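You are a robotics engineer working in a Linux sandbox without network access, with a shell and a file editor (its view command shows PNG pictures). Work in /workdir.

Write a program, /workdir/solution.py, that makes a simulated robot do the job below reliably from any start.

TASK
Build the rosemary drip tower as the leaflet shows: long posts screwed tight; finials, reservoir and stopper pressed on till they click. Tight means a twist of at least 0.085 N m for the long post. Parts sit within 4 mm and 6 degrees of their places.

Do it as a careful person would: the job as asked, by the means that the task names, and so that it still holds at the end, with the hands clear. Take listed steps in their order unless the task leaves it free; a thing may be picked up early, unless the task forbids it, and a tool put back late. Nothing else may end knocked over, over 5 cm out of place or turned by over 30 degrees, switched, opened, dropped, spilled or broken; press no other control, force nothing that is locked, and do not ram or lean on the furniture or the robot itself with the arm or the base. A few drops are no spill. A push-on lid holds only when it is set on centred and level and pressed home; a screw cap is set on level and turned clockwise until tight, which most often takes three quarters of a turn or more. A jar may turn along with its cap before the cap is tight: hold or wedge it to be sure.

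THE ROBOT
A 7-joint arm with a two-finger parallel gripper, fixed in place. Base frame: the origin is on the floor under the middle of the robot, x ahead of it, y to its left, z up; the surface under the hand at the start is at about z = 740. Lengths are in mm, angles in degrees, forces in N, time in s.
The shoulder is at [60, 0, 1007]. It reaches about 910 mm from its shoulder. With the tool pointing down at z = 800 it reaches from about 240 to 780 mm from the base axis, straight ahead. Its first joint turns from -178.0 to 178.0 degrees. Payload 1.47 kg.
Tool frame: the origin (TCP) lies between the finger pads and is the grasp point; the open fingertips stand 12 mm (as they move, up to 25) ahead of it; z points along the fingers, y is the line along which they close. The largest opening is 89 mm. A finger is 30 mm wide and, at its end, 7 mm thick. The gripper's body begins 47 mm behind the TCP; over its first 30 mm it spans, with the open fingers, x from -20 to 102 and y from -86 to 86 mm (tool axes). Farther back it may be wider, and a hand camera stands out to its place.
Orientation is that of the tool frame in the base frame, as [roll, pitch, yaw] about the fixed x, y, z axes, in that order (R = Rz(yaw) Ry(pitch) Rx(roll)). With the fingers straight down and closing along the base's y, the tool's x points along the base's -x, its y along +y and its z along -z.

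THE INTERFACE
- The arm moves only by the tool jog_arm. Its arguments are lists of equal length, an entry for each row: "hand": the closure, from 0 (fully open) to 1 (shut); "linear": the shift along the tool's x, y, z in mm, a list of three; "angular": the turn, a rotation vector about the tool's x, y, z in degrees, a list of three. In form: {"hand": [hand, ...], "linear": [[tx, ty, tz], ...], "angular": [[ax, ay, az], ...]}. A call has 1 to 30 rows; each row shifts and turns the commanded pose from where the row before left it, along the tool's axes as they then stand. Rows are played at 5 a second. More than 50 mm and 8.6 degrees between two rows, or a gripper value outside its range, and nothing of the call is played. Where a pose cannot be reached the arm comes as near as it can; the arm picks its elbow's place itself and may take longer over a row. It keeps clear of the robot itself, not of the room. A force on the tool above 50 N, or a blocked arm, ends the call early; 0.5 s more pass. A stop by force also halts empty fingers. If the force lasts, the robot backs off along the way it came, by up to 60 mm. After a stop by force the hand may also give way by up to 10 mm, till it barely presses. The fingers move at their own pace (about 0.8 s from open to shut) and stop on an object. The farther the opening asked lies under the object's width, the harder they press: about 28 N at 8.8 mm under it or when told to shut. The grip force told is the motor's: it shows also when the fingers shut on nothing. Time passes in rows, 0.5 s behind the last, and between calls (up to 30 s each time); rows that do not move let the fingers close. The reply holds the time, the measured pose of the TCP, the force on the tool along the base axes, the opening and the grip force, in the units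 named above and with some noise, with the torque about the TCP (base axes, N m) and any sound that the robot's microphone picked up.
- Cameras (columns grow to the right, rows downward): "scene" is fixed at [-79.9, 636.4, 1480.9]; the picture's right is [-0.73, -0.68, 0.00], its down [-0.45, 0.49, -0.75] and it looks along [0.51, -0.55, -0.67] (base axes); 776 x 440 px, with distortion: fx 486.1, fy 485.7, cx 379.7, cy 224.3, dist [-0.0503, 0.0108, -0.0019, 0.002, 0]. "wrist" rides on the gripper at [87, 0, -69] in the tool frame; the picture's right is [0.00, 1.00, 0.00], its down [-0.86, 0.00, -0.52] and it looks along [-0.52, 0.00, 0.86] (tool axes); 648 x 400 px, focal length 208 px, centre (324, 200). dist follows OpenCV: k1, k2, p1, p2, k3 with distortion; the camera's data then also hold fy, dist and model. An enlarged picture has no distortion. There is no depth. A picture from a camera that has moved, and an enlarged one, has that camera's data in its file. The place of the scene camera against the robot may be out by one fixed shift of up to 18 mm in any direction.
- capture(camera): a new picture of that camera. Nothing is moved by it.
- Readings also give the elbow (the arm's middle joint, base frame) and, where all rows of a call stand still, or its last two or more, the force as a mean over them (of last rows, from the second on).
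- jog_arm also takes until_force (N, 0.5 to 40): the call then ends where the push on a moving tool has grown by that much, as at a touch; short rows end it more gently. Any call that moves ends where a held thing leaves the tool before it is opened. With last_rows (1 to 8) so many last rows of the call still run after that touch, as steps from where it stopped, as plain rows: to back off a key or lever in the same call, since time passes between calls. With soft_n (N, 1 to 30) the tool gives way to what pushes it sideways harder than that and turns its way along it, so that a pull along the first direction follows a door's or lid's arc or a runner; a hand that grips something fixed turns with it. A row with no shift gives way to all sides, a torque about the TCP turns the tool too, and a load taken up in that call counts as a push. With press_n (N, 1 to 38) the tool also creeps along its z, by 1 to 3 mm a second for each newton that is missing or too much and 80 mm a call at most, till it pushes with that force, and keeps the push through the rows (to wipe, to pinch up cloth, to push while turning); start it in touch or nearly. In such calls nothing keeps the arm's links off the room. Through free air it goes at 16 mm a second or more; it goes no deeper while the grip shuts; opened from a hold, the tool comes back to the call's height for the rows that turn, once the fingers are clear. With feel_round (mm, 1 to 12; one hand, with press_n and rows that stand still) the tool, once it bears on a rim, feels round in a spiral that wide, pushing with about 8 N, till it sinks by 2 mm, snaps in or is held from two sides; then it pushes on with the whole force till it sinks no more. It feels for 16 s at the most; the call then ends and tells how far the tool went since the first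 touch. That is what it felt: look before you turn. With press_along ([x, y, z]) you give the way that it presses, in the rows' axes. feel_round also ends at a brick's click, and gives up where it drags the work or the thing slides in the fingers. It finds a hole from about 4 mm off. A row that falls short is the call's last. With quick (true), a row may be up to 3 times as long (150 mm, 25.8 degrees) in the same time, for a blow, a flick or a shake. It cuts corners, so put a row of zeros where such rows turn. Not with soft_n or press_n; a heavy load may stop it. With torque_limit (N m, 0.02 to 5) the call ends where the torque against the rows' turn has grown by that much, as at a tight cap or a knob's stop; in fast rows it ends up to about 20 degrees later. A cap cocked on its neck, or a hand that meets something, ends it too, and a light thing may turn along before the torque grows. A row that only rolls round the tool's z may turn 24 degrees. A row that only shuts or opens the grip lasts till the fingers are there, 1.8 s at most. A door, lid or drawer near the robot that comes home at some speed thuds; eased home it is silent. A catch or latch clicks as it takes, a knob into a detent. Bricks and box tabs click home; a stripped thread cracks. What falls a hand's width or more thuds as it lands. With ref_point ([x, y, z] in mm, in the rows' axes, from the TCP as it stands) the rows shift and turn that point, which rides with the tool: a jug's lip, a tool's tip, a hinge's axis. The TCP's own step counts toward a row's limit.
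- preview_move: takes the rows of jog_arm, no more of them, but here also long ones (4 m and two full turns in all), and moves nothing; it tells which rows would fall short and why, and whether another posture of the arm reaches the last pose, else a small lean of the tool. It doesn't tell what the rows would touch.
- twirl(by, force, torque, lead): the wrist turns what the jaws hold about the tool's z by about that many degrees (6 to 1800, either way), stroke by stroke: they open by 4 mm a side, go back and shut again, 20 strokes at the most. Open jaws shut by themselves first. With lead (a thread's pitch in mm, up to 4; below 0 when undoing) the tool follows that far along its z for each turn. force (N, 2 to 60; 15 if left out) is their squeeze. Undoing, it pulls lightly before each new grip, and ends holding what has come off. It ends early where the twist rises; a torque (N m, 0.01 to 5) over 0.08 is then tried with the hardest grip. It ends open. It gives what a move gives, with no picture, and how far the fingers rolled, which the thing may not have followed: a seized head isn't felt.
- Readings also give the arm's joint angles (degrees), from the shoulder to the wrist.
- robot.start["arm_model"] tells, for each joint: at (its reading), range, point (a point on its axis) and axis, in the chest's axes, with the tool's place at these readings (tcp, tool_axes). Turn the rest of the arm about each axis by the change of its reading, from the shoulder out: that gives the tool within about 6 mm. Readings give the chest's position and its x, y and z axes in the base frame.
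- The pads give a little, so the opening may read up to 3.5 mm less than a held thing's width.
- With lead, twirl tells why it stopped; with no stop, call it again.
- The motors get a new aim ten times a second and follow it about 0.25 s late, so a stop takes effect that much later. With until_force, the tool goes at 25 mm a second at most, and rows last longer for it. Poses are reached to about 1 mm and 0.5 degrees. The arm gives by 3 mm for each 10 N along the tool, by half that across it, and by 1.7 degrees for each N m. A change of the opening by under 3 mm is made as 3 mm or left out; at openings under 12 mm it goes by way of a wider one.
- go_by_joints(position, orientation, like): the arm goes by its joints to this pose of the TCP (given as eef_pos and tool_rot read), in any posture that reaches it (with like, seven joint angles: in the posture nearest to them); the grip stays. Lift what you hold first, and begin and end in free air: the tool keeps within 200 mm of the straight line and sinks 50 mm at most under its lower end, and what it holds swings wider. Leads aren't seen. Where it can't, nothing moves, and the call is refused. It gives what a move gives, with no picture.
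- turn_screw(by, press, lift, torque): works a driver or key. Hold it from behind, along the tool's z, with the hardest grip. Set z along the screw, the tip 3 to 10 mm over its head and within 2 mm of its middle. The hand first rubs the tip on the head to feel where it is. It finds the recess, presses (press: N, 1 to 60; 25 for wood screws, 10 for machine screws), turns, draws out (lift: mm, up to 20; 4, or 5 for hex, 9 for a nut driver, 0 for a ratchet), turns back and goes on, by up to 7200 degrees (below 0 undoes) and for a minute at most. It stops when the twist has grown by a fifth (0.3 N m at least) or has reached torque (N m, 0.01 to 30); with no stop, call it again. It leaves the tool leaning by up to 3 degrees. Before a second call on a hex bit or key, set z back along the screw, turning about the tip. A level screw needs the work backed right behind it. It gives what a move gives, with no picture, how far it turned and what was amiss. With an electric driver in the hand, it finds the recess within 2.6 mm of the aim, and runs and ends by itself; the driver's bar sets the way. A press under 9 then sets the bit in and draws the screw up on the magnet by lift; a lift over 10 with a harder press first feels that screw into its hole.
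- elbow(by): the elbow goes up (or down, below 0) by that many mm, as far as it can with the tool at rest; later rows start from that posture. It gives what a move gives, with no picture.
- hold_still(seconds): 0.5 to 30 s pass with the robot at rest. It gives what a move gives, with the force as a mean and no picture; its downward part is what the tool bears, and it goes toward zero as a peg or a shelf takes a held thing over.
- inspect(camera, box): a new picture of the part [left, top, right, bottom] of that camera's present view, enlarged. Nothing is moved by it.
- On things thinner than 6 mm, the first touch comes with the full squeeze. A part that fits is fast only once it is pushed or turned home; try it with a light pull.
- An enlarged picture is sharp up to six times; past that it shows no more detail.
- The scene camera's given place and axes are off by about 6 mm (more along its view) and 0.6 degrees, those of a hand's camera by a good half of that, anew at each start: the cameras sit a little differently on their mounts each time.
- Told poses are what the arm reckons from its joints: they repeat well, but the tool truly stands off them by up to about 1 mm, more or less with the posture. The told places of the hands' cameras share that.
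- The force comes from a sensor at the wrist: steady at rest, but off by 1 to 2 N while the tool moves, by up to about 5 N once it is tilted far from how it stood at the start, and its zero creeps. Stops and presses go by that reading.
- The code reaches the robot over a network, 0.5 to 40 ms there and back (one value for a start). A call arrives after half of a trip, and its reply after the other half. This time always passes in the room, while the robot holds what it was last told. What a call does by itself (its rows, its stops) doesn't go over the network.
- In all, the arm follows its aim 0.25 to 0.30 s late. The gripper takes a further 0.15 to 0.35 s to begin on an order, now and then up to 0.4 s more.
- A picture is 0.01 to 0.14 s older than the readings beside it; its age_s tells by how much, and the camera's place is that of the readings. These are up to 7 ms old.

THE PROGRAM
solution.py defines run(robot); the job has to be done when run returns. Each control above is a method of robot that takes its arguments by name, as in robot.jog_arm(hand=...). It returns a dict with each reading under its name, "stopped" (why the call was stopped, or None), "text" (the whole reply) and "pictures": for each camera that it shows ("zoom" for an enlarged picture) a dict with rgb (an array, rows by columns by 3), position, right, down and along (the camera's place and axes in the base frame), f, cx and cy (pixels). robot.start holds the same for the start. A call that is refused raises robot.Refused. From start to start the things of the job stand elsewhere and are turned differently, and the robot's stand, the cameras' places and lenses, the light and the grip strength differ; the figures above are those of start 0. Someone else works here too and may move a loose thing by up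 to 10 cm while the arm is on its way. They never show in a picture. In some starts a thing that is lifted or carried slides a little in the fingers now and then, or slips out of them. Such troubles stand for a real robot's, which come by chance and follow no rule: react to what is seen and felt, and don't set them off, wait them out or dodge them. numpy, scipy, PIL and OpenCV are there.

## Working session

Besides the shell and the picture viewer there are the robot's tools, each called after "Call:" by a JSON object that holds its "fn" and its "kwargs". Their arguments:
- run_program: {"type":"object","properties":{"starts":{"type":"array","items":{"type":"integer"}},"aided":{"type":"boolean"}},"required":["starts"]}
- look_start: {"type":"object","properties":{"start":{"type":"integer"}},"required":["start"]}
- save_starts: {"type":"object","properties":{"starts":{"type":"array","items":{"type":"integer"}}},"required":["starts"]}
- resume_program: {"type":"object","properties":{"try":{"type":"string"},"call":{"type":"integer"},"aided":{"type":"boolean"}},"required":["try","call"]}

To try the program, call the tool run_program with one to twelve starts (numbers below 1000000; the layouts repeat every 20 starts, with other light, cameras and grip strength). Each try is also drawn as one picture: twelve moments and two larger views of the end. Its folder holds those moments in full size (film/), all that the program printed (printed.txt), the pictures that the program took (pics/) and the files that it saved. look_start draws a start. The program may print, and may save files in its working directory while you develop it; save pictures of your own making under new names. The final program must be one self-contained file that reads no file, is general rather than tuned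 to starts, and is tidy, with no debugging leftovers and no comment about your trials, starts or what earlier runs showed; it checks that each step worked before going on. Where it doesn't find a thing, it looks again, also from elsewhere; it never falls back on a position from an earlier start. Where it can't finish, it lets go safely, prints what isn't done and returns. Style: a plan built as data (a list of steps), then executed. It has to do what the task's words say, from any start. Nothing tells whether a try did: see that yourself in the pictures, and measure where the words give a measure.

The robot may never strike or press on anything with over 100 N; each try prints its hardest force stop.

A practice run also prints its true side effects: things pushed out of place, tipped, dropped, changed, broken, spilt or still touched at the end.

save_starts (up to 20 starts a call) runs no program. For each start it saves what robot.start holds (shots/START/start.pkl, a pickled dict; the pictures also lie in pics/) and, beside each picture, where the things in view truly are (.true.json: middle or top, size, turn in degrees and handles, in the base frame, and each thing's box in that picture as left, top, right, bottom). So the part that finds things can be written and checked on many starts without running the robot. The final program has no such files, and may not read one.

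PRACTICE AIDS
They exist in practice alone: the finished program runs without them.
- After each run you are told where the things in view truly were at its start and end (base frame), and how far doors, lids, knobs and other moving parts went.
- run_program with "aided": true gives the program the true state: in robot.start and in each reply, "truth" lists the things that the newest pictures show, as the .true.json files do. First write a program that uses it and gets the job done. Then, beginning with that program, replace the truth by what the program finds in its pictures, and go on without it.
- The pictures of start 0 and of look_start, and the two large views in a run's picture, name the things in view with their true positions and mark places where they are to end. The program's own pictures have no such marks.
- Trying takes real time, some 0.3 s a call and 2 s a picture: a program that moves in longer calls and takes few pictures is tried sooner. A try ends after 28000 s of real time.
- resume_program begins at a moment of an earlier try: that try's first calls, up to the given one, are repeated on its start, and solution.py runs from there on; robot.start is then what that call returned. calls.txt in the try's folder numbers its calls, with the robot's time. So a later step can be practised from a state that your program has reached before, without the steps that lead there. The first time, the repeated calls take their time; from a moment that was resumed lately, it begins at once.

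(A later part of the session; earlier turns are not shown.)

```bash
cd /workdir; cat src/h_plan.py; cat src/b_kit.py
```

```text
# ---------------------------------------------------------------- the plan

LONG_POSTS = tuple(f"long post {n}" for n in (1, 2, 3))
SHORT_POSTS = tuple(f"short post {n}" for n in (1, 2, 3))
PLAN = [
    *(Step(name, LONG_POST, ("base",), 23.0, 12, "screw", at) for name, at in zip(LONG_POSTS, POST_SPOTS)),
    Step("drip dish", DISH, ("base",), 19.0, 3),
    Step("carafe", CARAFE, ("drip dish",), 22.9, 11),
    Step("lower shelf", SHELF, LONG_POSTS, 128.0, 24),
    Step("infusion cup", CUP, ("lower shelf",), 104.2, 34),
    Step("steel filter", FILTER, ("infusion cup",), 122.1, 42),
    Step("rosemary pod", POD, ("steel filter",), 126.0, 48),
    Step("spreader lid", LID, ("rosemary pod",), 174.3, 9),
    *(Step(name, SHORT_POST, (post,), 138.0, 14) for name, post in zip(SHORT_POSTS, LONG_POSTS)),
    Step("upper shelf", SHELF, SHORT_POSTS, 208.0, 20),
    *(Step(f"finial {n}", FINIAL, (post,), 218.0, 10, "click") for n, post in enumerate(SHORT_POSTS, 1)),
    Step("drip valve", VALVE, ("upper shelf",), 207.1, 11),
    Step("reservoir", RESERVOIR, ("drip valve",), 238.0, 11, "click"),
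    Step("stopper", STOPPER, ("reservoir",), 302.8, 11.4, "click"),
]


def run(robot):
    builder = Builder(robot, PLAN)
    try:
        builder.prepare()
        for step in PLAN:
            builder.perform(step)
    except (Trouble, robot.Refused) as trouble:
        print(trouble)
    try:
        builder.withdraw()
    except (Trouble, robot.Refused) as trouble:
        print(trouble)
    undone = [step.name for step in PLAN if step.name not in builder.built]
    print("Not done: " + ", ".join(undone) if undone else "The tower is built.")
# ---------------------------------------------------------------- the kit

TABLE_TOP = 740.0
TABLE_HALF = np.array([600.0, 350.0])
POST_SPOTS = [54 * np.array([np.cos(a), np.sin(a)]) for a in np.radians([90, 210, 330])]

# Colours as (blueness, greenness, lightness) against the table, in log units, and their spread.
SLATE = (-0.25, -0.02, -0.2), (0.12, 0.05, 0.4)
WALNUT = (-0.85, -0.04, -0.25), (0.25, 0.06, 0.45)
COPPER = (-0.95, -0.04, 0.35), (0.35, 0.07, 0.5)
BRASS = (-1.1, 0.17, 0.0), (0.45, 0.11, 0.7)
BLACK = (-0.55, 0.0, -0.8), (0.4, 0.07, 0.5)
STEEL = (-0.38, -0.02, 0.55), (0.22, 0.05, 0.5)
GLASS = (-0.27, 0.03, 0.4), (0.15, 0.05, 0.5)
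GREEN = (-0.55, 0.45, -0.1), (0.3, 0.17, 0.6)
AMBER = (-1.4, 0.02, 0.1), (0.45, 0.1, 0.6)
PAPER = (-0.4, 0.0, 0.5), (0.18, 0.06, 0.6)


@dataclass(eq=False)
class Kind:
    """A kind of part, with its foot at the origin and its axis along z."""
    name: str
    solids: list
    colour: tuple
    patch: np.ndarray       # points that show this colour
    width: float = 0.0      # across the grip
    tips: float = 0.0       # the height of the fingertips in the grip
    offset: float = 0.0     # from the axis to the middle of the grip
    symmetry: int = 0       # the turn after which it looks the same; 0 if it is round
    crown: float = 0.0      # the opening at which the fingertips bear on its top
    rights: int = 0         # a tilt from which it rights itself when it is let go
    perforated: tuple = ()  # heights at which small holes tell its foot from its top

    @cached_property
    def surface(self):
        return np.vstack([solid.surface() for solid in self.solids])

    @cached_property
    def hull(self):
        return Block((-self.radius, self.radius), (-self.radius, self.radius), (0, self.height), self.radius)

    @cached_property
    def rests(self):
        """The poses in which it can rest on the table, the most upright first."""
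        return [self.on_table(angle) for angle in self.solids[0].resting_tilts() if not (self.symmetry and angle)]

    @cached_property
    def stances(self):
        """The poses in which it may be let go on the table, the most upright first."""
        return sorted(self.rests + [self.on_table(self.rights)] * bool(self.rights), key=tilt)

    def on_table(self, angle):
        return raised(self.tilted(angle), TABLE_TOP - apply(self.tilted(angle), self.surface)[:, 2].min())

    def tilted(self, angle):
        """Its pose with its middle at the origin and its axis tilted toward x."""
        return nudge([0, 0, 0, 0, angle, 0]) @ frame([0, 0, -self.height / 2])

    @cached_property
    def attitudes(self):
        """Poses with its middle at the origin and its axis pointing every way."""
        step = 15 if self.size < 4 * self.radius else 7.5
        return [spin(a) @ self.tilted(t) for t in np.arange(0, 91 if self.symmetry else 181, step)
                for a in np.linspace(0, 360, int(360 / step * np.sin(np.radians(t))) + 1, endpoint=False)]

    @property
    def size(self):
        """The radius of the ball that holds it."""
        return np.hypot(self.radius, self.height / 2)

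    @property
    def grain(self):
        """The width of a pixel in which its shape still shows."""
        return min(self.size / 22, self.radius / 6)

    @property
    def radius(self):
        return self.solids[0].radius

    @property
    def height(self):
        return self.solids[0].high


def post_profile(body, pin):
    return [(0, 0), (7.9, 0), (7.9, body), (4, body), (4, body + pin - 2), (2.55, body + pin), (0, body + pin)]


def axis_points(low, high):
    return np.linspace([0, 0, low], [0, 0, high], 8)


BASE = Kind("tower base",
            [Lathe([(0, 0), (82.9, 0), (82.9, 21), (82, 22.2), (29.9, 22.2), (29.9, 19.2), (0, 19.2)])]
            + [Lathe([(4, 22.2), (4, 33.5), (3, 35.2), (0, 35.2)], at) for at in POST_SPOTS],
            SLATE, np.vstack([circle(72, 22, 16), circle(40, 22, 8)]), symmetry=120)
SHELF = Kind("ring shelf",
             [Lathe([(25.27, 5), (25.27, 0), (68.05, 0), (68.05, 10), (25.27, 10), (25.27, 5)])]
             + [Lathe([(5.4, 10), (4.36, 10), (4.36, 9)], at, opaque=False) for at in POST_SPOTS],
             WALNUT, np.vstack([circle(63, 10, 16), circle(32, 10, 8)]),
             width=47, tips=1.5, offset=44.5, symmetry=120, crown=60)
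LONG_POST = Kind("long post", [Lathe(post_profile(105, 24))], BRASS, axis_points(35, 100), width=15.8, tips=72)
SHORT_POST = Kind("short post", [Lathe(post_profile(70, 20))], BLACK, axis_points(30, 55), width=15.8, tips=42)
DISH = Kind("drip dish",
            [Lathe([(0, 0), (27.5, 0), (29.07, 1.6), (29.07, 15.1), (26.06, 15.1), (26.06, 4), (0, 4)])],
            COPPER, circle(18, 10, 8), width=58.1, tips=7, crown=48)
CARAFE = Kind("carafe",
              [Lathe([(0, 0), (22.2, 0), (24.8, 3.7), (24.8, 41), (18.15, 56.5), (18.15, 66.5), (14.9, 66.5),
                      (14.9, 56), (21, 42), (21, 4), (0, 4)])],
              GLASS, circle(16, 25, 8), width=36.3, tips=56.5, crown=26)
CUP = Kind("infusion cup",
           [Lathe([(0, 0), (21.55, 0), (24.54, 4), (24.54, 34.2), (29.05, 34.2), (29.05, 40), (24.54, 40),
                   (24.54, 60.1), (21.4, 60.1), (21.4, 4), (0, 4)])],
           ((-0.7, 0.1, 0.4), (0.4, 0.1, 0.6)), circle(27, 40, 12), width=49.1, tips=44, crown=39)
FILTER = Kind("steel filter",
              [Lathe([(0, 0), (18, 0), (20.65, 3), (20.65, 42.1), (24.56, 42.1), (24.56, 52), (18.4, 52),
                      (17.4, 50.85), (17.4, 4), (0, 4)])],
              STEEL, circle(21.5, 52, 8), width=49.1, tips=44, crown=36)
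POD = Kind("rosemary pod", [Lathe([(0, 0), (14.5, 0), (16.47, 2.5), (16.47, 55.3), (15, 58), (0, 58)])],
           GREEN, circle(10, 50, 8), width=32.9, tips=50.5, perforated=(8, 11, 14, 17))
LID = Kind("spreader lid", [Lathe([(0, 10.3), (17, 10.3), (17, 0), (23.55, 0), (23.55, 17), (0, 17)])],
           STEEL, circle(17, 17, 8), width=47.1, tips=4)
FINIAL = Kind("finial",
              [Lathe([(0, 0), (8.9, 0)] + [(8.9 * np.cos(a), 12 + 10.3 * np.sin(a))
                                           for a in np.radians(np.arange(0, 90, 15))] + [(0, 22.3)])],
              BRASS, circle(5, 12, 8), width=17.8, tips=3, rights=25)
VALVE = Kind("drip valve",
             [Lathe([(0, 0), (22.4, 0), (24.6, 4), (24.6, 11.1), (29.07, 11.1), (29.07, 15.1), (12, 15.1),
                     (12, 19.1), (13.4, 19.1), (13.4, 28.1), (12, 28.1), (12, 31.1), (5, 31.1), (5, 40.2),
                     (3.65, 42.1), (0, 42.1)])],
             ((-0.42, -0.02, 0.4), (0.28, 0.05, 0.6)), circle(24, 15, 8), width=26.8, tips=18.5, rights=48)
RESERVOIR = Kind("reservoir",
                 [Lathe([(0, 11), (5.3, 11), (5.3, 1), (6.15, 0), (18.9, 0), (18.9, 16), (28.1, 24), (28.1, 54),
                         (13.8, 64), (13.8, 76.2), (10, 76.2), (10, 62), (0, 62)])],
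                 AMBER, np.vstack([circle(20, 42, 8), axis_points(45, 70)]), width=56.2, tips=33, crown=16)
STOPPER = Kind("stopper",
               [Lathe([(0, 0), (7.55, 0), (9.6, 3.4), (9.6, 11.4), (14.45, 11.4), (14.45, 23.4), (11.5, 25.2),
                       (6.5, 26.8), (3.2, 27.4), (0, 27.4)])],
               WALNUT, circle(9, 22, 8), width=28.9, tips=13.5)
LEAFLET = Kind("leaflet", [Block((-210, 210), (0, 297), (-3, 0))], PAPER,
               np.vstack([np.linspace([-200, 6, 0], [200, 6, 0], 20), np.linspace([-203, 6, 0], [-203, 200, 0], 8),
                          np.linspace([203, 6, 0], [203, 200, 0], 8)]))
RACK = Kind("rack", [Block((-82, 82), (-54, 54), (0, 30))], WALNUT, np.zeros((1, 3)))
POSTS = LONG_POST, SHORT_POST
LEAFLET_SLOPE = 60.0
RACK_FLOOR = 6.0


@dataclass(eq=False)
class Thing:
    kind: Kind
    pose: np.ndarray
    fitted: bool = False    # whether it is part of the tower
    strayed: bool = False   # whether it has left the place where it was laid out

    @property
    def middle(self):
        return apply(self.pose, [0, 0, self.kind.height / 2])

    @property
    def points(self):
        return apply(self.pose, self.kind.surface)

    @property
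    def shape(self):
        return self.kind.solids, self.pose

    def settled(self, degrees, mm):
        """Its pose with its y axis level, and flat on the table if it is this close to a rest there."""
        kind, heading, angle = self.kind, spin(bearing(self.pose[:, 2])), tilt(self.pose)
        for rest in kind.rests:
            if abs(tilt(rest) - angle) < degrees and abs(Thing(kind, rest).middle[2] - self.middle[2]) < mm:
                return frame(self.middle * [1, 1, 0]) @ heading @ rest
        return frame(self.middle) @ heading @ kind.tilted(angle * (angle > 3))

    def level_distance(self, places):
        """How far places lie outside its outline as seen from above."""
        outline = cv2.convexHull(self.points[:, :2].astype(np.float32))[:, 0]
        sides = np.roll(outline, -1, axis=0) - outline
        normals = sides[:, ::-1] * [1, -1] / (np.linalg.norm(sides, axis=1, keepdims=True) + 1e-9)
        return (places[:, :2] @ normals.T - (outline * normals).sum(1)).max(1)
```

```bash
cd /workdir; cat src/d_arm.py src/e_room.py
```

```text
# ---------------------------------------------------------------- the arm

FULL_OPENING = 88.8
PALM = [Block((-20, 27), (-52, 52), (-75, -47), 14), Block((-25, 31), (-52, 52), (-100, -75), 20),
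        Block((-34, 34), (-52, 52), (-112, -100), 32), Block((-38, 38), (-52, 52), (-150, -112), 32),
        Block((-58, -30), (-18, 18), (-121, -79)), Block((30, 55), (-7, 7), (-135, -114)),
        Block((55, 85), (-7, 7), (-118, -88)), Block((72, 112), (-20, 20), (-100, -60)),
        Block((-42, 42), (-42, 42), (-295, -150), 42)]
WRIST_POINT = [0, 0, -247]
LINK_RADIUS = 58.0
LINK_BULGE = 48.0   # by which the forearm and the wrist are wider along the axes of their joints


class Trouble(Exception):
    """A step can't go on as planned."""


class Missing(Trouble):
    """A part is nowhere to be seen."""


def knuckle(opening):
    """The y and z of a finger's pivot in the tool frame."""
    y = opening / 2 + 26
    return y, np.sqrt(55 ** 2 - (y - 35) ** 2) - 90.9


def fingertips(opening):
    return knuckle(opening)[1] + 61


def fingers(opening):
    (y, z), face, tip = knuckle(opening), opening / 2, fingertips(opening)
    sizes = [(16.5, (face, face + 7), (tip - 42, tip)), (9, (face + 7, face + 14), (tip - 42, tip - 8)),
             (15, (face + 3, y + 8), (z - 8, z + 22)), (8, (35, y + 18), (-98, z + 3))]
    return [Block((-half, half), side * np.array(across), along) for side in (1, -1) for half, across, along in sizes]


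def pointing(yaw, lean=0.0):
    """The tool pointing down with its camera toward the yaw, then tipped toward its camera by the lean."""
    return spin(yaw) @ nudge([0, 0, 0, 180, 0, 0]) @ nudge([0, 0, 0, 0, lean, 0])


def tool_pose(reply):
    return frame(reply["eef_pos"], Rotation.from_euler("xyz", reply["tool_rot"], degrees=True).as_matrix())


class Chain:
    """The arm's kinematics, for many postures at once."""

    def __init__(self, start):
        model = start["arm_model"]
        self.zero, self.range = np.array(model["at"]), np.array(model["range"])
        self.points = np.array(model["point"]) + start["chest position"]
        self.axes = np.array(model["axis"]) / np.linalg.norm(model["axis"], axis=1, keepdims=True)
        self.shoulder, self.tool = self.points[0], tool_pose(start)

    def forward(self, joints):
        """The tool's poses, and a point and the direction of each joint's axis."""
        poses, points, axes = np.tile(np.eye(4), (len(joints), 1, 1)), [], []
        for angles, point, axis in zip((joints - self.zero).T, self.points, self.axes):
            points.append(poses[:, :3, :3] @ point + poses[:, :3, 3])
            axes.append(poses[:, :3, :3] @ axis)
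            poses[:, :3, :3] = poses[:, :3, :3] @ turn(angles[:, None] * axis)
            poses[:, :3, 3] = points[-1] - poses[:, :3, :3] @ point
        return poses @ self.tool, np.stack(points, 1), np.stack(axes, 1)

    def solve(self, poses):
        """Joint angles with the elbow up, or else a little to one side; NaN where the pose is out of reach."""
        poses = np.array(poses)
        joints = np.full((len(poses), 7), np.nan)
        for twist in (0, 30, -30):
            left = np.isnan(joints[:, 0])
            if left.any():
                joints[left] = self.converge(poses[left], twist)
        return joints

    def converge(self, poses, twist):
        heading = bearing(((poses @ [*WRIST_POINT, 1])[:, :3] - self.shoulder).T)
        joints = np.tile([0.0, 0, twist, 100, 0, 70, 0], (len(poses), 1))
        joints[:, 0], joints[:, 6] = heading - twist, heading - bearing(poses[:, :, 1].T) - 90
        free = [0, 1, 3, 4, 5, 6]
        for _ in range(22):
            now, points, axes = self.forward(joints)
            turns = Rotation.from_matrix(poses[:, :3, :3] @ now[:, :3, :3].transpose(0, 2, 1)).as_rotvec()
            error = np.c_[poses[:, :3, 3] - now[:, :3, 3], 300 * turns]
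            slopes = np.dstack([np.cross(axes, now[:, None, :3, 3] - points), 300 * axes])[:, free]
            step = np.degrees(np.linalg.solve(slopes @ slopes.transpose(0, 2, 1) + 100 * np.eye(6),
                                              slopes @ error[..., None])[..., 0])
            joints[:, free] += step * 25 / np.maximum(np.abs(step).max(1, keepdims=True), 25)
        joints[:, 6] = (joints[:, 6] + 180) % 360 - 180
        within = ((joints > self.range[:, 0] + 4) & (joints < self.range[:, 1] - 4)).all(1)
        joints[~(within & (np.linalg.norm(error, axis=1) < 0.5) & (joints[:, 3] > 32))] = np.nan
        return joints

    def strain(self, joints):
        """The cost of postures.

        It grows toward a stretched or folded elbow, a straight wrist, the end stops and the mast behind the robot.
        """
        size = np.abs(joints)
        over = [(size[:, 0] - 92) / 7, (-42 - joints[:, 1]) / 12, size[:, 2] / 25,
                (joints[:, 3] - 150) / 12, (58 - joints[:, 3]) / 12, size[:, 4] / 100,
                (25 - size[:, 5]) / 8, (joints[:, 5] - 120) / 15, (size[:, 6] - 150) / 20]
        return np.nan_to_num((np.maximum(over, 0) ** 2).sum(0), nan=np.inf)


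class Arm:
    """Moves the robot, and keeps its readings and the pose that it was last told to take."""

    def __init__(self, robot):
        self.robot, self.closure, self.clicked = robot, 0.0, False
        self.note(robot.start)
        self.aim = self.pose

    def note(self, reply, aim=None):
        self.reply, self.pose, self.joints = reply, tool_pose(reply), np.array(reply["joint angles"])
        self.opening, self.force = reply["grip_width"], np.array(reply["force"])
        self.clicked = self.clicked or any(word in str(reply.get("heard")) for word in ("click", "snap"))
        astray = aim is None or reply["stopped"] or np.linalg.norm(aim[:3, 3] - self.pose[:3, 3]) > 50
        self.aim = self.pose if astray else aim
        return reply["stopped"]

    def play(self, poses, **options):
        """Passes through the poses; tells why it stopped, if it did."""
        for first in range(0, len(poses), 30):
            part = poses[first:first + 30]
            rows = [inverse(a) @ b for a, b in zip([self.aim] + part, part)]
            reply = self.robot.jog_arm(hand=[self.closure] * len(rows), linear=[r[:3, 3].tolist() for r in rows],
                                       angular=[turn_vector(r).tolist() for r in rows], **options)
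            if self.note(reply, part[-1]):
                return reply["stopped"]
        return None

    def glide(self, goal, step=25.0, **options):
        """Goes straight to the goal in rows of about this length."""
        start, x = self.aim, difference(goal, self.aim)
        count = int(max(np.linalg.norm(x[:3]) / step, np.linalg.norm(x[3:]) / 6)) + 1
        stopped = self.play([displaced(start, x * (k + 1) / count) for k in range(count)], **options)
        if stopped and "row's line" in stopped:
            self.aim = displaced(start, x * ((self.pose - start)[:3, 3] @ x[:3]) / (x[:3] @ x[:3]))
        return stopped

    def swing(self, goal, joints):
        angles = Rotation.from_matrix(goal[:3, :3]).as_euler("xyz", degrees=True)
        return self.note(self.robot.go_by_joints(position=goal[:3, 3].tolist(), orientation=angles.tolist(),
                                                 like=joints.tolist()), goal)

    def set_fingers(self, opening):
        self.closure = float(np.clip(1 - opening / FULL_OPENING, 0, 1))
        if abs(self.opening - opening) > 2:
            self.play([self.aim])


# ---------------------------------------------------------------- planning

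LEANS = (0, 5, -5, 10, -10, 17, -17, 25, -25, 35, -35, 45)
AZIMUTHS = np.arange(0, 360, 15)
SIGHT_LINE = np.array([-np.sin(np.radians(15)), 0, np.cos(np.radians(15))])
LEAST_GAP = 0.3
TRAVEL_GAP = 14.0
TRAVEL_HEIGHT = 85.0    # clears any loose part, also one that has been moved unseen
APPROACH_PLAY = 14.0
RELEASE_PLAY = 8.0
ROWS_PER_DEGREE = np.array([0.35, 0.35, 0.25, 0.25, 0.15, 0.15, 0.13])


@dataclass
class Grip:
    """A way to hold a part; it may yet be turned about the part's axis."""
    pose: np.ndarray    # of the tool in the frame of the part
    width: float
    span: float         # the widest section that the fingers have to pass
    cost: float

    def turned(self, angle):
        return replace(self, pose=spin(angle) @ self.pose)

    def shape(self, play):
        """The space that the hand takes up as it opens this much wider than the part."""
        return PALM + fingers(self.span + play) + fingers(self.width)

    def lift(self, thing):
        """How far above this grip the open hand is clear of the part and has it in view."""
        tips = apply(thing.pose @ self.pose, [[x, 0, fingertips(self.width)] for x in (-15, 15)])
        return 26 + thing.points[:, 2].max() - tips[:, 2].min()

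    def least_slant(self, pose):
        """How far from straight down the tool points at best, with the part in this pose."""
        return abs(180 - tilt(self.pose) - tilt(pose))

    def placings(self, pose):
        """The part's pose turned every way on the spot; if it lies, with this grip rolled to its top."""
        roll = spin(bearing(-pose[2]) - bearing(self.pose[:, 2]) if lies(pose) else 0)
        return [displaced(pose, [0, 0, 0, 0, 0, a]) @ roll for a in AZIMUTHS]


def top_grips(kind, slant_weight=0.0):
    """The grips from above on a standing part."""
    tip, grips = fingertips(kind.width), []
    for lean, side in product(LEANS, (1, -1) if kind.offset else (0,)):
        tool = pointing(0, lean)
        corners = apply(tool, [[-15, 0, tip], [15, 0, tip]])
        crossing = apply(tool, [-15 * np.clip(lean / 40, -0.85, 0.85), 0, tip])
        pose = frame([-crossing[0], side * kind.offset, kind.tips - corners[:, 2].min()]) @ tool
        grips.append(Grip(pose, kind.width, kind.width, slant_weight * abs(lean)))
    return grips


def side_grips(kind, poses):
    """Grips across a part's axis, from any slant, that keep the fingertips off the ground in each of the poses."""
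    heights = np.arange(0.75, kind.height - 0.5, 1.5)
    radii = kind.solids[0].outer_radii(heights)
    section = np.array([(x, 0, h) for h, r in zip(heights, radii) for x in np.arange(-30, 31, 3) if abs(x) < r])
    thickness = 2 * np.sqrt(np.interp(section[:, 2], heights, radii) ** 2 - section[:, 0] ** 2)
    places = np.array(list(product(np.arange(-18, 18.1, 1.5), [0], np.arange(-12, kind.height + 12, 1.5))))
    grips = []
    for lean in range(-165, 166, 15):
        tool = pointing(0, lean)
        across, behind = ((places @ axis)[:, None] - section @ axis for axis in (tool[:3, 0], tool[:3, 2]))
        widths = (thickness * ((np.abs(across) < 17) & (behind > -2) & (behind < 44))).max(1)
        touching = ((np.abs(across) < 14) & (behind > 1.5) & (behind < 28) & (section[:, 0] == 0)
                    & (thickness > widths[:, None] - 1))
        length = 1.5 * touching.sum(1)
        lever = np.abs(touching @ (section[:, 2] - kind.solids[0].balance)) * 1.5 / np.maximum(length, 1)
        costs = np.where(length > 4, 0.6 * np.maximum(14 - length, 0) + lever / 10, np.inf)
        costs += np.abs(np.where(touching, behind, 0).max(1) - 15) / 20
        for pose in poses:
            up = np.array([-np.sign(lean) * np.hypot(*pose[2, :2]), 0, pose[2, 2]])
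            costs[places @ up - 15 * abs(tool[:3, 0] @ up) < (kind.surface @ up).min() + 1.8] = np.inf
        for _ in range(4):
            k = costs.argmin()
            if np.isfinite(costs[k]):
                pose = frame(places[k]) @ tool @ frame([0, 0, -fingertips(widths[k])])
                grips.append(Grip(pose, widths[k], 2 * kind.radius, costs[k]))
                costs[np.linalg.norm(places - places[k], axis=1) < kind.height / 6] = np.inf
    return grips


@dataclass
class Carry:
    """How a part gets to its goal."""
    grip: Grip      # on the part where it rests
    turn: float     # how far the goal is turned about its axis to suit the arm
    cost: float


class Room:
    """What is known to be where, and how the arm can move among it."""

    def __init__(self, chain, table):
        self.chain, self.table, self.things, self.last_seen = chain, table, [], {}
        self.shunned = []   # tool poses at which there was trouble

    def lose(self, thing, how):
        """Forgets a part that has to be looked for again."""
        self.things.remove(thing)
        self.last_seen[thing.kind] = thing.middle
        raise Trouble(f"the {thing.kind.name} {how}")

    def obstacles(self, *left_out):
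        """Points on all other things, and round the space under a fitted shelf, as the hand comes from above."""
        things = [thing for thing in self.things if thing not in left_out]
        skirts = [apply(t.pose, circle(SHELF.radius, -depth, 60))
                  for t in things if t.kind is SHELF and t.fitted for depth in range(12, 120, 12)]
        return np.vstack([np.zeros((0, 3))] + [thing.points for thing in things] + skirts)

    def near(self, thing):
        """The shapes of the things that may hide some of this one."""
        return [t.shape for t in self.things if t is not thing and t.kind is not LEAFLET and apart(t.pose, thing.pose) < 160]

    def nearest(self, kind):
        """The loose part of this kind that is nearest to the robot; one that has strayed comes first."""
        loose = [thing for thing in self.things if thing.kind is kind and not thing.fitted]
        if not loose:
            raise Missing(f"no {kind.name} can be found")
        return min(loose, key=lambda thing: (not thing.strayed, apart(thing.pose, frame(self.chain.shoulder))))

    def has_space(self, thing):
        return all(other.level_distance(thing.points).min() > -4 for other in self.things if other.kind is not RACK)

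    def is_known(self, thing):
        """Whether its middle lies inside a part whose place is known."""
        return any(block_distance([other.kind.hull], apply(inverse(other.pose), [thing.middle])) == 0
                   for other in self.things if other.kind.width)

    def neighbours(self, thing):
        """The loose parts that may be in the way of the hand at this one, nearest first."""
        gaps = {t: t.level_distance(thing.points).min() for t in self.things if t.kind.width and not t.fitted}
        return sorted((t for t in gaps if t is not thing and gaps[t] < 60), key=gaps.get)

    def perches(self, kind, around):
        """Places round a point where the middle of a part may be that lies on or against other things."""
        places = grid(200, 2.5 * kind.grain) + around * [1, 1, 0]
        tops = np.max([np.where(t.level_distance(places) < kind.size, t.points[:, 2].max(), 0)
                       for t in self.things if t.kind is not LEAFLET], axis=0)
        return np.vstack([places[tops + kind.size > z] + [0, 0, z]
                          for z in np.arange(TABLE_TOP + 6, tops.max() + kind.size, 2.5 * kind.grain)]
                         + [np.zeros((0, 3))])

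    def add_rack(self):
        """Places the rack under the posts once all of them are known."""
        rows = [[t.pose[:3, 3] for t in self.things if t.kind is kind] for kind in POSTS]
        if sum(map(len, rows)) == 6 and not any(thing.kind is RACK for thing in self.things):
            one, other = np.mean(rows, axis=1)
            self.things.append(Thing(RACK, frame([*(one + other)[:2] / 2, TABLE_TOP]) @ spin(bearing(one - other) + 90)))

    def gaps(self, joints, blocks, points, load=None):
        """For each posture, the least gap between the robot with its load and the table, the wall or the points."""
        corners = np.vstack([block.corners for block in blocks])
        tall, gaps = points[points[:, 2] > TABLE_TOP + 60], []
        for pose, links, axes in zip(*self.chain.forward(joints)):
            hand, wrist = apply(inverse(self.table) @ pose, corners), apply(pose, WRIST_POINT)
            found = [block_distance(blocks, apply(inverse(pose), points)), hand[:, 2].min(),
                     TABLE_HALF[0] + 45 - hand[:, 0].max(), links[5, 2] - TABLE_TOP - LINK_RADIUS - LINK_BULGE / 2]
            for side in (links + LINK_BULGE * axes, links - LINK_BULGE * axes):
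                found += [segment_distance(end, side[5], tall) - LINK_RADIUS for end in (side[3], wrist)]
            if load:
                part = pose @ load.pose
                found += [block_distance([load.kind.hull], apply(inverse(part), points)),
                          apply(part, load.kind.surface)[:, 2].min() - TABLE_TOP]
            gaps.append(min(found))
        return np.array(gaps)

    def station_costs(self, poses, lift, blocks, points):
        """The cost of working at each pose, coming straight down to it from this high above."""
        poses, corners = np.array(poses), np.vstack([block.corners for block in blocks])
        slant = np.array([180 - tilt(pose) for pose in poses])
        costs = np.full(len(poses), np.inf)
        some = (slant < 95) & ((poses[:, 2, :3] @ corners.T).min(1) + poses[:, 2, 3] > TABLE_TOP + LEAST_GAP)
        if some.any():
            low, slack, high = np.split(self.chain.solve([raised(p, h) for h in (0, 6, lift) for p in poses[some]]), 3)
            strain = self.chain.strain(low) + self.chain.strain(high) + np.abs(low[:, 6]) / 400
            fit = (np.abs(high - low)[:, 4:].max(1) < 60) & np.isfinite(slack[:, 0])
            some[some] = fit
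        if some.any():
            costs[some] = (strain[fit] + (slant[some] / 20) ** 2
                           + np.where(self.gaps(low[fit], blocks, points) < LEAST_GAP, np.inf, 0)
                           + 12 * np.maximum(1 - self.gaps(slack[fit], blocks, points) / 8, 0) ** 2)
        for pose in self.shunned:
            near = np.linalg.norm(poses[:, :2, 3] - pose[:2, 3], axis=1) < 25
            costs += 12 * near * np.exp(-(np.linalg.norm(poses[:, :3, :3] - pose[:3, :3], axis=(1, 2)) / 0.6) ** 2)
        return costs

    def placing_costs(self, kind, grip, goal, lift, points):
        """The cost of putting a part so held at its goal, for each of the grip's placings."""
        return self.station_costs([pose @ grip.pose for pose in grip.placings(goal)],
                                  max(lift, grip.lift(Thing(kind, grip.placings(goal)[0]))),
                                  grip.shape(RELEASE_PLAY), points)

    def taking_costs(self, thing, grip):
        """The cost of taking a part with this grip turned by each of the azimuths."""
        poses = [thing.pose @ spin(a) @ grip.pose for a in AZIMUTHS]
        upper = grip.turned(AZIMUTHS[np.argmin([pose[2, 2] for pose in poses])])
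        return self.station_costs(poses, upper.lift(thing), grip.shape(APPROACH_PLAY), self.obstacles(thing))

    def plan_carry(self, thing, goals, grips, lift=0.0):
        """The cheapest way to bring a part to the first of the goals that one of the grips can reach, or None."""
        kind, points, best = thing.kind, self.obstacles(thing), None
        matching = np.subtract.outer(AZIMUTHS, AZIMUTHS) % (kind.symmetry or 1) == 0

        def least_cost(grip):
            return grip.cost + sum((grip.least_slant(pose) / 20) ** 2 for pose in (thing.pose, goals[0]))

        for grip in sorted(grips, key=least_cost):
            if best and least_cost(grip) > best.cost or block_distance(PALM, apply(inverse(grip.pose), kind.surface)) < 4:
                continue
            picks = self.taking_costs(thing, grip)
            for goal in goals if np.isfinite(picks).any() else ():
                costs = grip.cost + picks[:, None] + self.placing_costs(kind, grip, goal, lift, points)
                costs[~matching] = np.inf
                if costs.min() < (best.cost if best else np.inf):
                    pick, put = AZIMUTHS[list(np.unravel_index(costs.argmin(), costs.shape))]
                    best = Carry(grip.turned(pick), put - pick, costs.min())
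                if np.isfinite(costs).any():
                    break
        return best

    def plan_twirl(self, thing):
        """The upright grip on a post from which the wrist turns it best."""
        grip = top_grips(thing.kind)[0]
        costs = self.taking_costs(thing, grip)
        if not np.isfinite(costs).any():
            raise Trouble(f"the {thing.kind.name} can't be turned where it stands")
        return grip.turned(AZIMUTHS[costs.argmin()])

    def plan_press(self, thing):
        """The tool's pose with the fingertips on top of the part."""
        kind, poses = thing.kind, []
        for lean, yaw in product(LEANS[:9], AZIMUTHS):
            tool = pointing(yaw, lean)
            contact = apply(tool, [-11 * np.sign(lean), 0, fingertips(kind.crown)])
            poses.append(frame(apply(thing.pose, [0, 0, kind.height]) - contact) @ tool)
        costs = self.station_costs(poses, 25, PALM + fingers(kind.crown), self.obstacles(thing))
        if not np.isfinite(costs).any():
            raise Trouble(f"the top of the {kind.name} is out of reach")
        return poses[np.argmin(costs + [0.1 * (180 - tilt(pose)) for pose in poses])]

    def viewpoint(self, target, camera, distance, yaws, slant):
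        """The easiest tool pose from which the camera sees the target from this far and about so aslant, or None."""
        poses, costs = [], []
        for yaw, lean in product(yaws, range(-25, 64, 8)):
            tool = pointing(bearing(target - self.chain.shoulder) + yaw, lean)
            poses.append(frame(target - apply(tool, camera + distance * SIGHT_LINE)) @ tool)
            costs.append(((lean - 15 + slant) / 15) ** 2 + abs(yaw - yaws[0]) / 90)
        return self.easiest(poses, costs)

    def easiest(self, poses, costs):
        """Of the poses that the open hand can take in free air, the one of least cost, or None."""
        joints, points = self.chain.solve(poses), self.obstacles()
        costs = costs + self.chain.strain(joints)
        for k in np.argsort(costs):
            if np.isfinite(costs[k]) and self.gaps(joints[[k]], PALM + fingers(FULL_OPENING), points)[0] > 20:
                return poses[k]
        return None

    def aloft(self, pose, height):
        """The pose raised to at least this height, and drawn in or out as far as the arm needs."""
        outward = (pose[:3, 3] - self.chain.shoulder) * [1, 1, 0]
        outward /= np.linalg.norm(outward)
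        poses = [frame(outward * d) @ raised(pose, max(height - pose[2, 3], 0))
                 for d in (0, -30, 30, -60, 60, -100, 100, -150, -200)]
        return poses[np.argmin(self.chain.strain(self.chain.solve(poses)) + 0.7 * np.arange(len(poses)))]

    def route(self, start, joints, goal, opening, load=None):
        """The postures that lead to the goal by the lowest clear way."""
        points, blocks = self.obstacles(), PALM + fingers(opening)
        outline = np.vstack([block.corners for block in blocks] + ([load.points] if load else []))
        floor = TABLE_TOP + TRAVEL_HEIGHT + max(pose[2, 3] - apply(pose, outline)[:, 2].min() for pose in (start, goal))
        lowest, best = min(start[2, 3], goal[2, 3]), (2.0, None)
        for height in [0] * int(lowest > floor or apart(start, goal) < 25) + list(np.arange(max(lowest + 30, floor), 1350, 40)):
            way = [self.aloft(end, height) for end in (start, goal) if end[2, 3] < height] + [goal]
            postures = np.vstack([joints, self.chain.solve(way)])
            if np.isnan(postures).any():
                continue
            path = np.vstack([np.linspace(a, b, int(np.abs(b - a) @ ROWS_PER_DEGREE * 1.5) + 2)
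                              for a, b in zip(postures, postures[1:])])
            gaps = self.gaps(path, blocks, points, load)
            if gaps.min() >= min(TRAVEL_GAP, gaps[0] - 1, gaps[-1] - 1):
                return postures
            best = max(best, (gaps.min(), postures), key=lambda item: item[0])
        if best[1] is None:
            raise Trouble("there is no clear way for the arm")
        return best[1]

    def free_places(self, step, gap, *left_out):
        """Level places on the table, at least this far from the things on it."""
        places = grid(TABLE_HALF[0], step)
        places = apply(self.table, places[(np.abs(places[:, :2]) < TABLE_HALF - gap).all(1)]) * [1, 1, 0]
        for thing in self.things:
            if thing not in left_out and (gap > 10 or thing.kind is not RACK):
                places = places[thing.level_distance(places) > gap]
        return places

    def spare_spots(self, thing):
        """Shifts from the origin, best first, to places where a part may rest in easy reach with space round it."""
        places = self.free_places(20.0, thing.kind.size + 20, thing)
        offsets = (places - self.chain.shoulder)[:, :2]
        awkward = np.abs(np.linalg.norm(offsets, axis=1) - 500) + 12 * np.maximum(np.abs(bearing(offsets.T)) - 70, 0)
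        space = np.min([other.level_distance(places) for other in self.things if other is not thing], axis=0)
        way = np.linalg.norm((places - thing.middle)[:, :2], axis=1)
        order = np.argsort(awkward + 0.2 * way - 2 * np.minimum(space, 150))
        return [frame(place) for place in places[order[:80:8]]]


class Mover(Arm):
    """The arm on its ways through the room."""

    def __init__(self, robot, room):
        super().__init__(robot)
        self.room, self.load, self.grip, self.load_width = room, None, None, 0.0
        self.goal, self.free_height = self.pose, 0.0

    @property
    def holding(self):
        return self.load is not None and self.opening > self.load_width - 4

    def check(self, stopped):
        if self.load and not self.holding:
            raise Trouble(f"the {self.load.kind.name} slipped from the fingers")
        if stopped:
            raise Trouble(f"the arm was stopped: {stopped}")

    def travel(self, goal):
        """Goes to the goal by the joints; where that is refused, it takes the same way in rows."""
        self.goal, self.free_height = goal, 0.0
        postures = self.room.route(self.pose, self.joints, goal, self.opening, self.load)
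        for start, end in zip(postures, postures[1:]):
            legs = np.linspace(start, end, int(abs(end[0] - start[0]) / 55) + 2)
            for first, last in zip(legs, legs[1:]):
                poses = self.room.chain.forward(np.linspace(first, last, int(np.abs(last - first) @ ROWS_PER_DEGREE) + 2))[0]
                if np.abs(last - first).max() > 0.2:
                    try:
                        self.check(self.swing(poses[-1], last))
                    except self.robot.Refused:
                        self.check(self.glide(poses[0]) or self.play(list(poses[1:])))
        self.free_height = goal[2, 3]

    def retreat(self):
        """Rises straight up into free air."""
        self.glide(raised(self.aim, max(self.free_height - self.aim[2, 3], 20)), 15, until_force=25)
```

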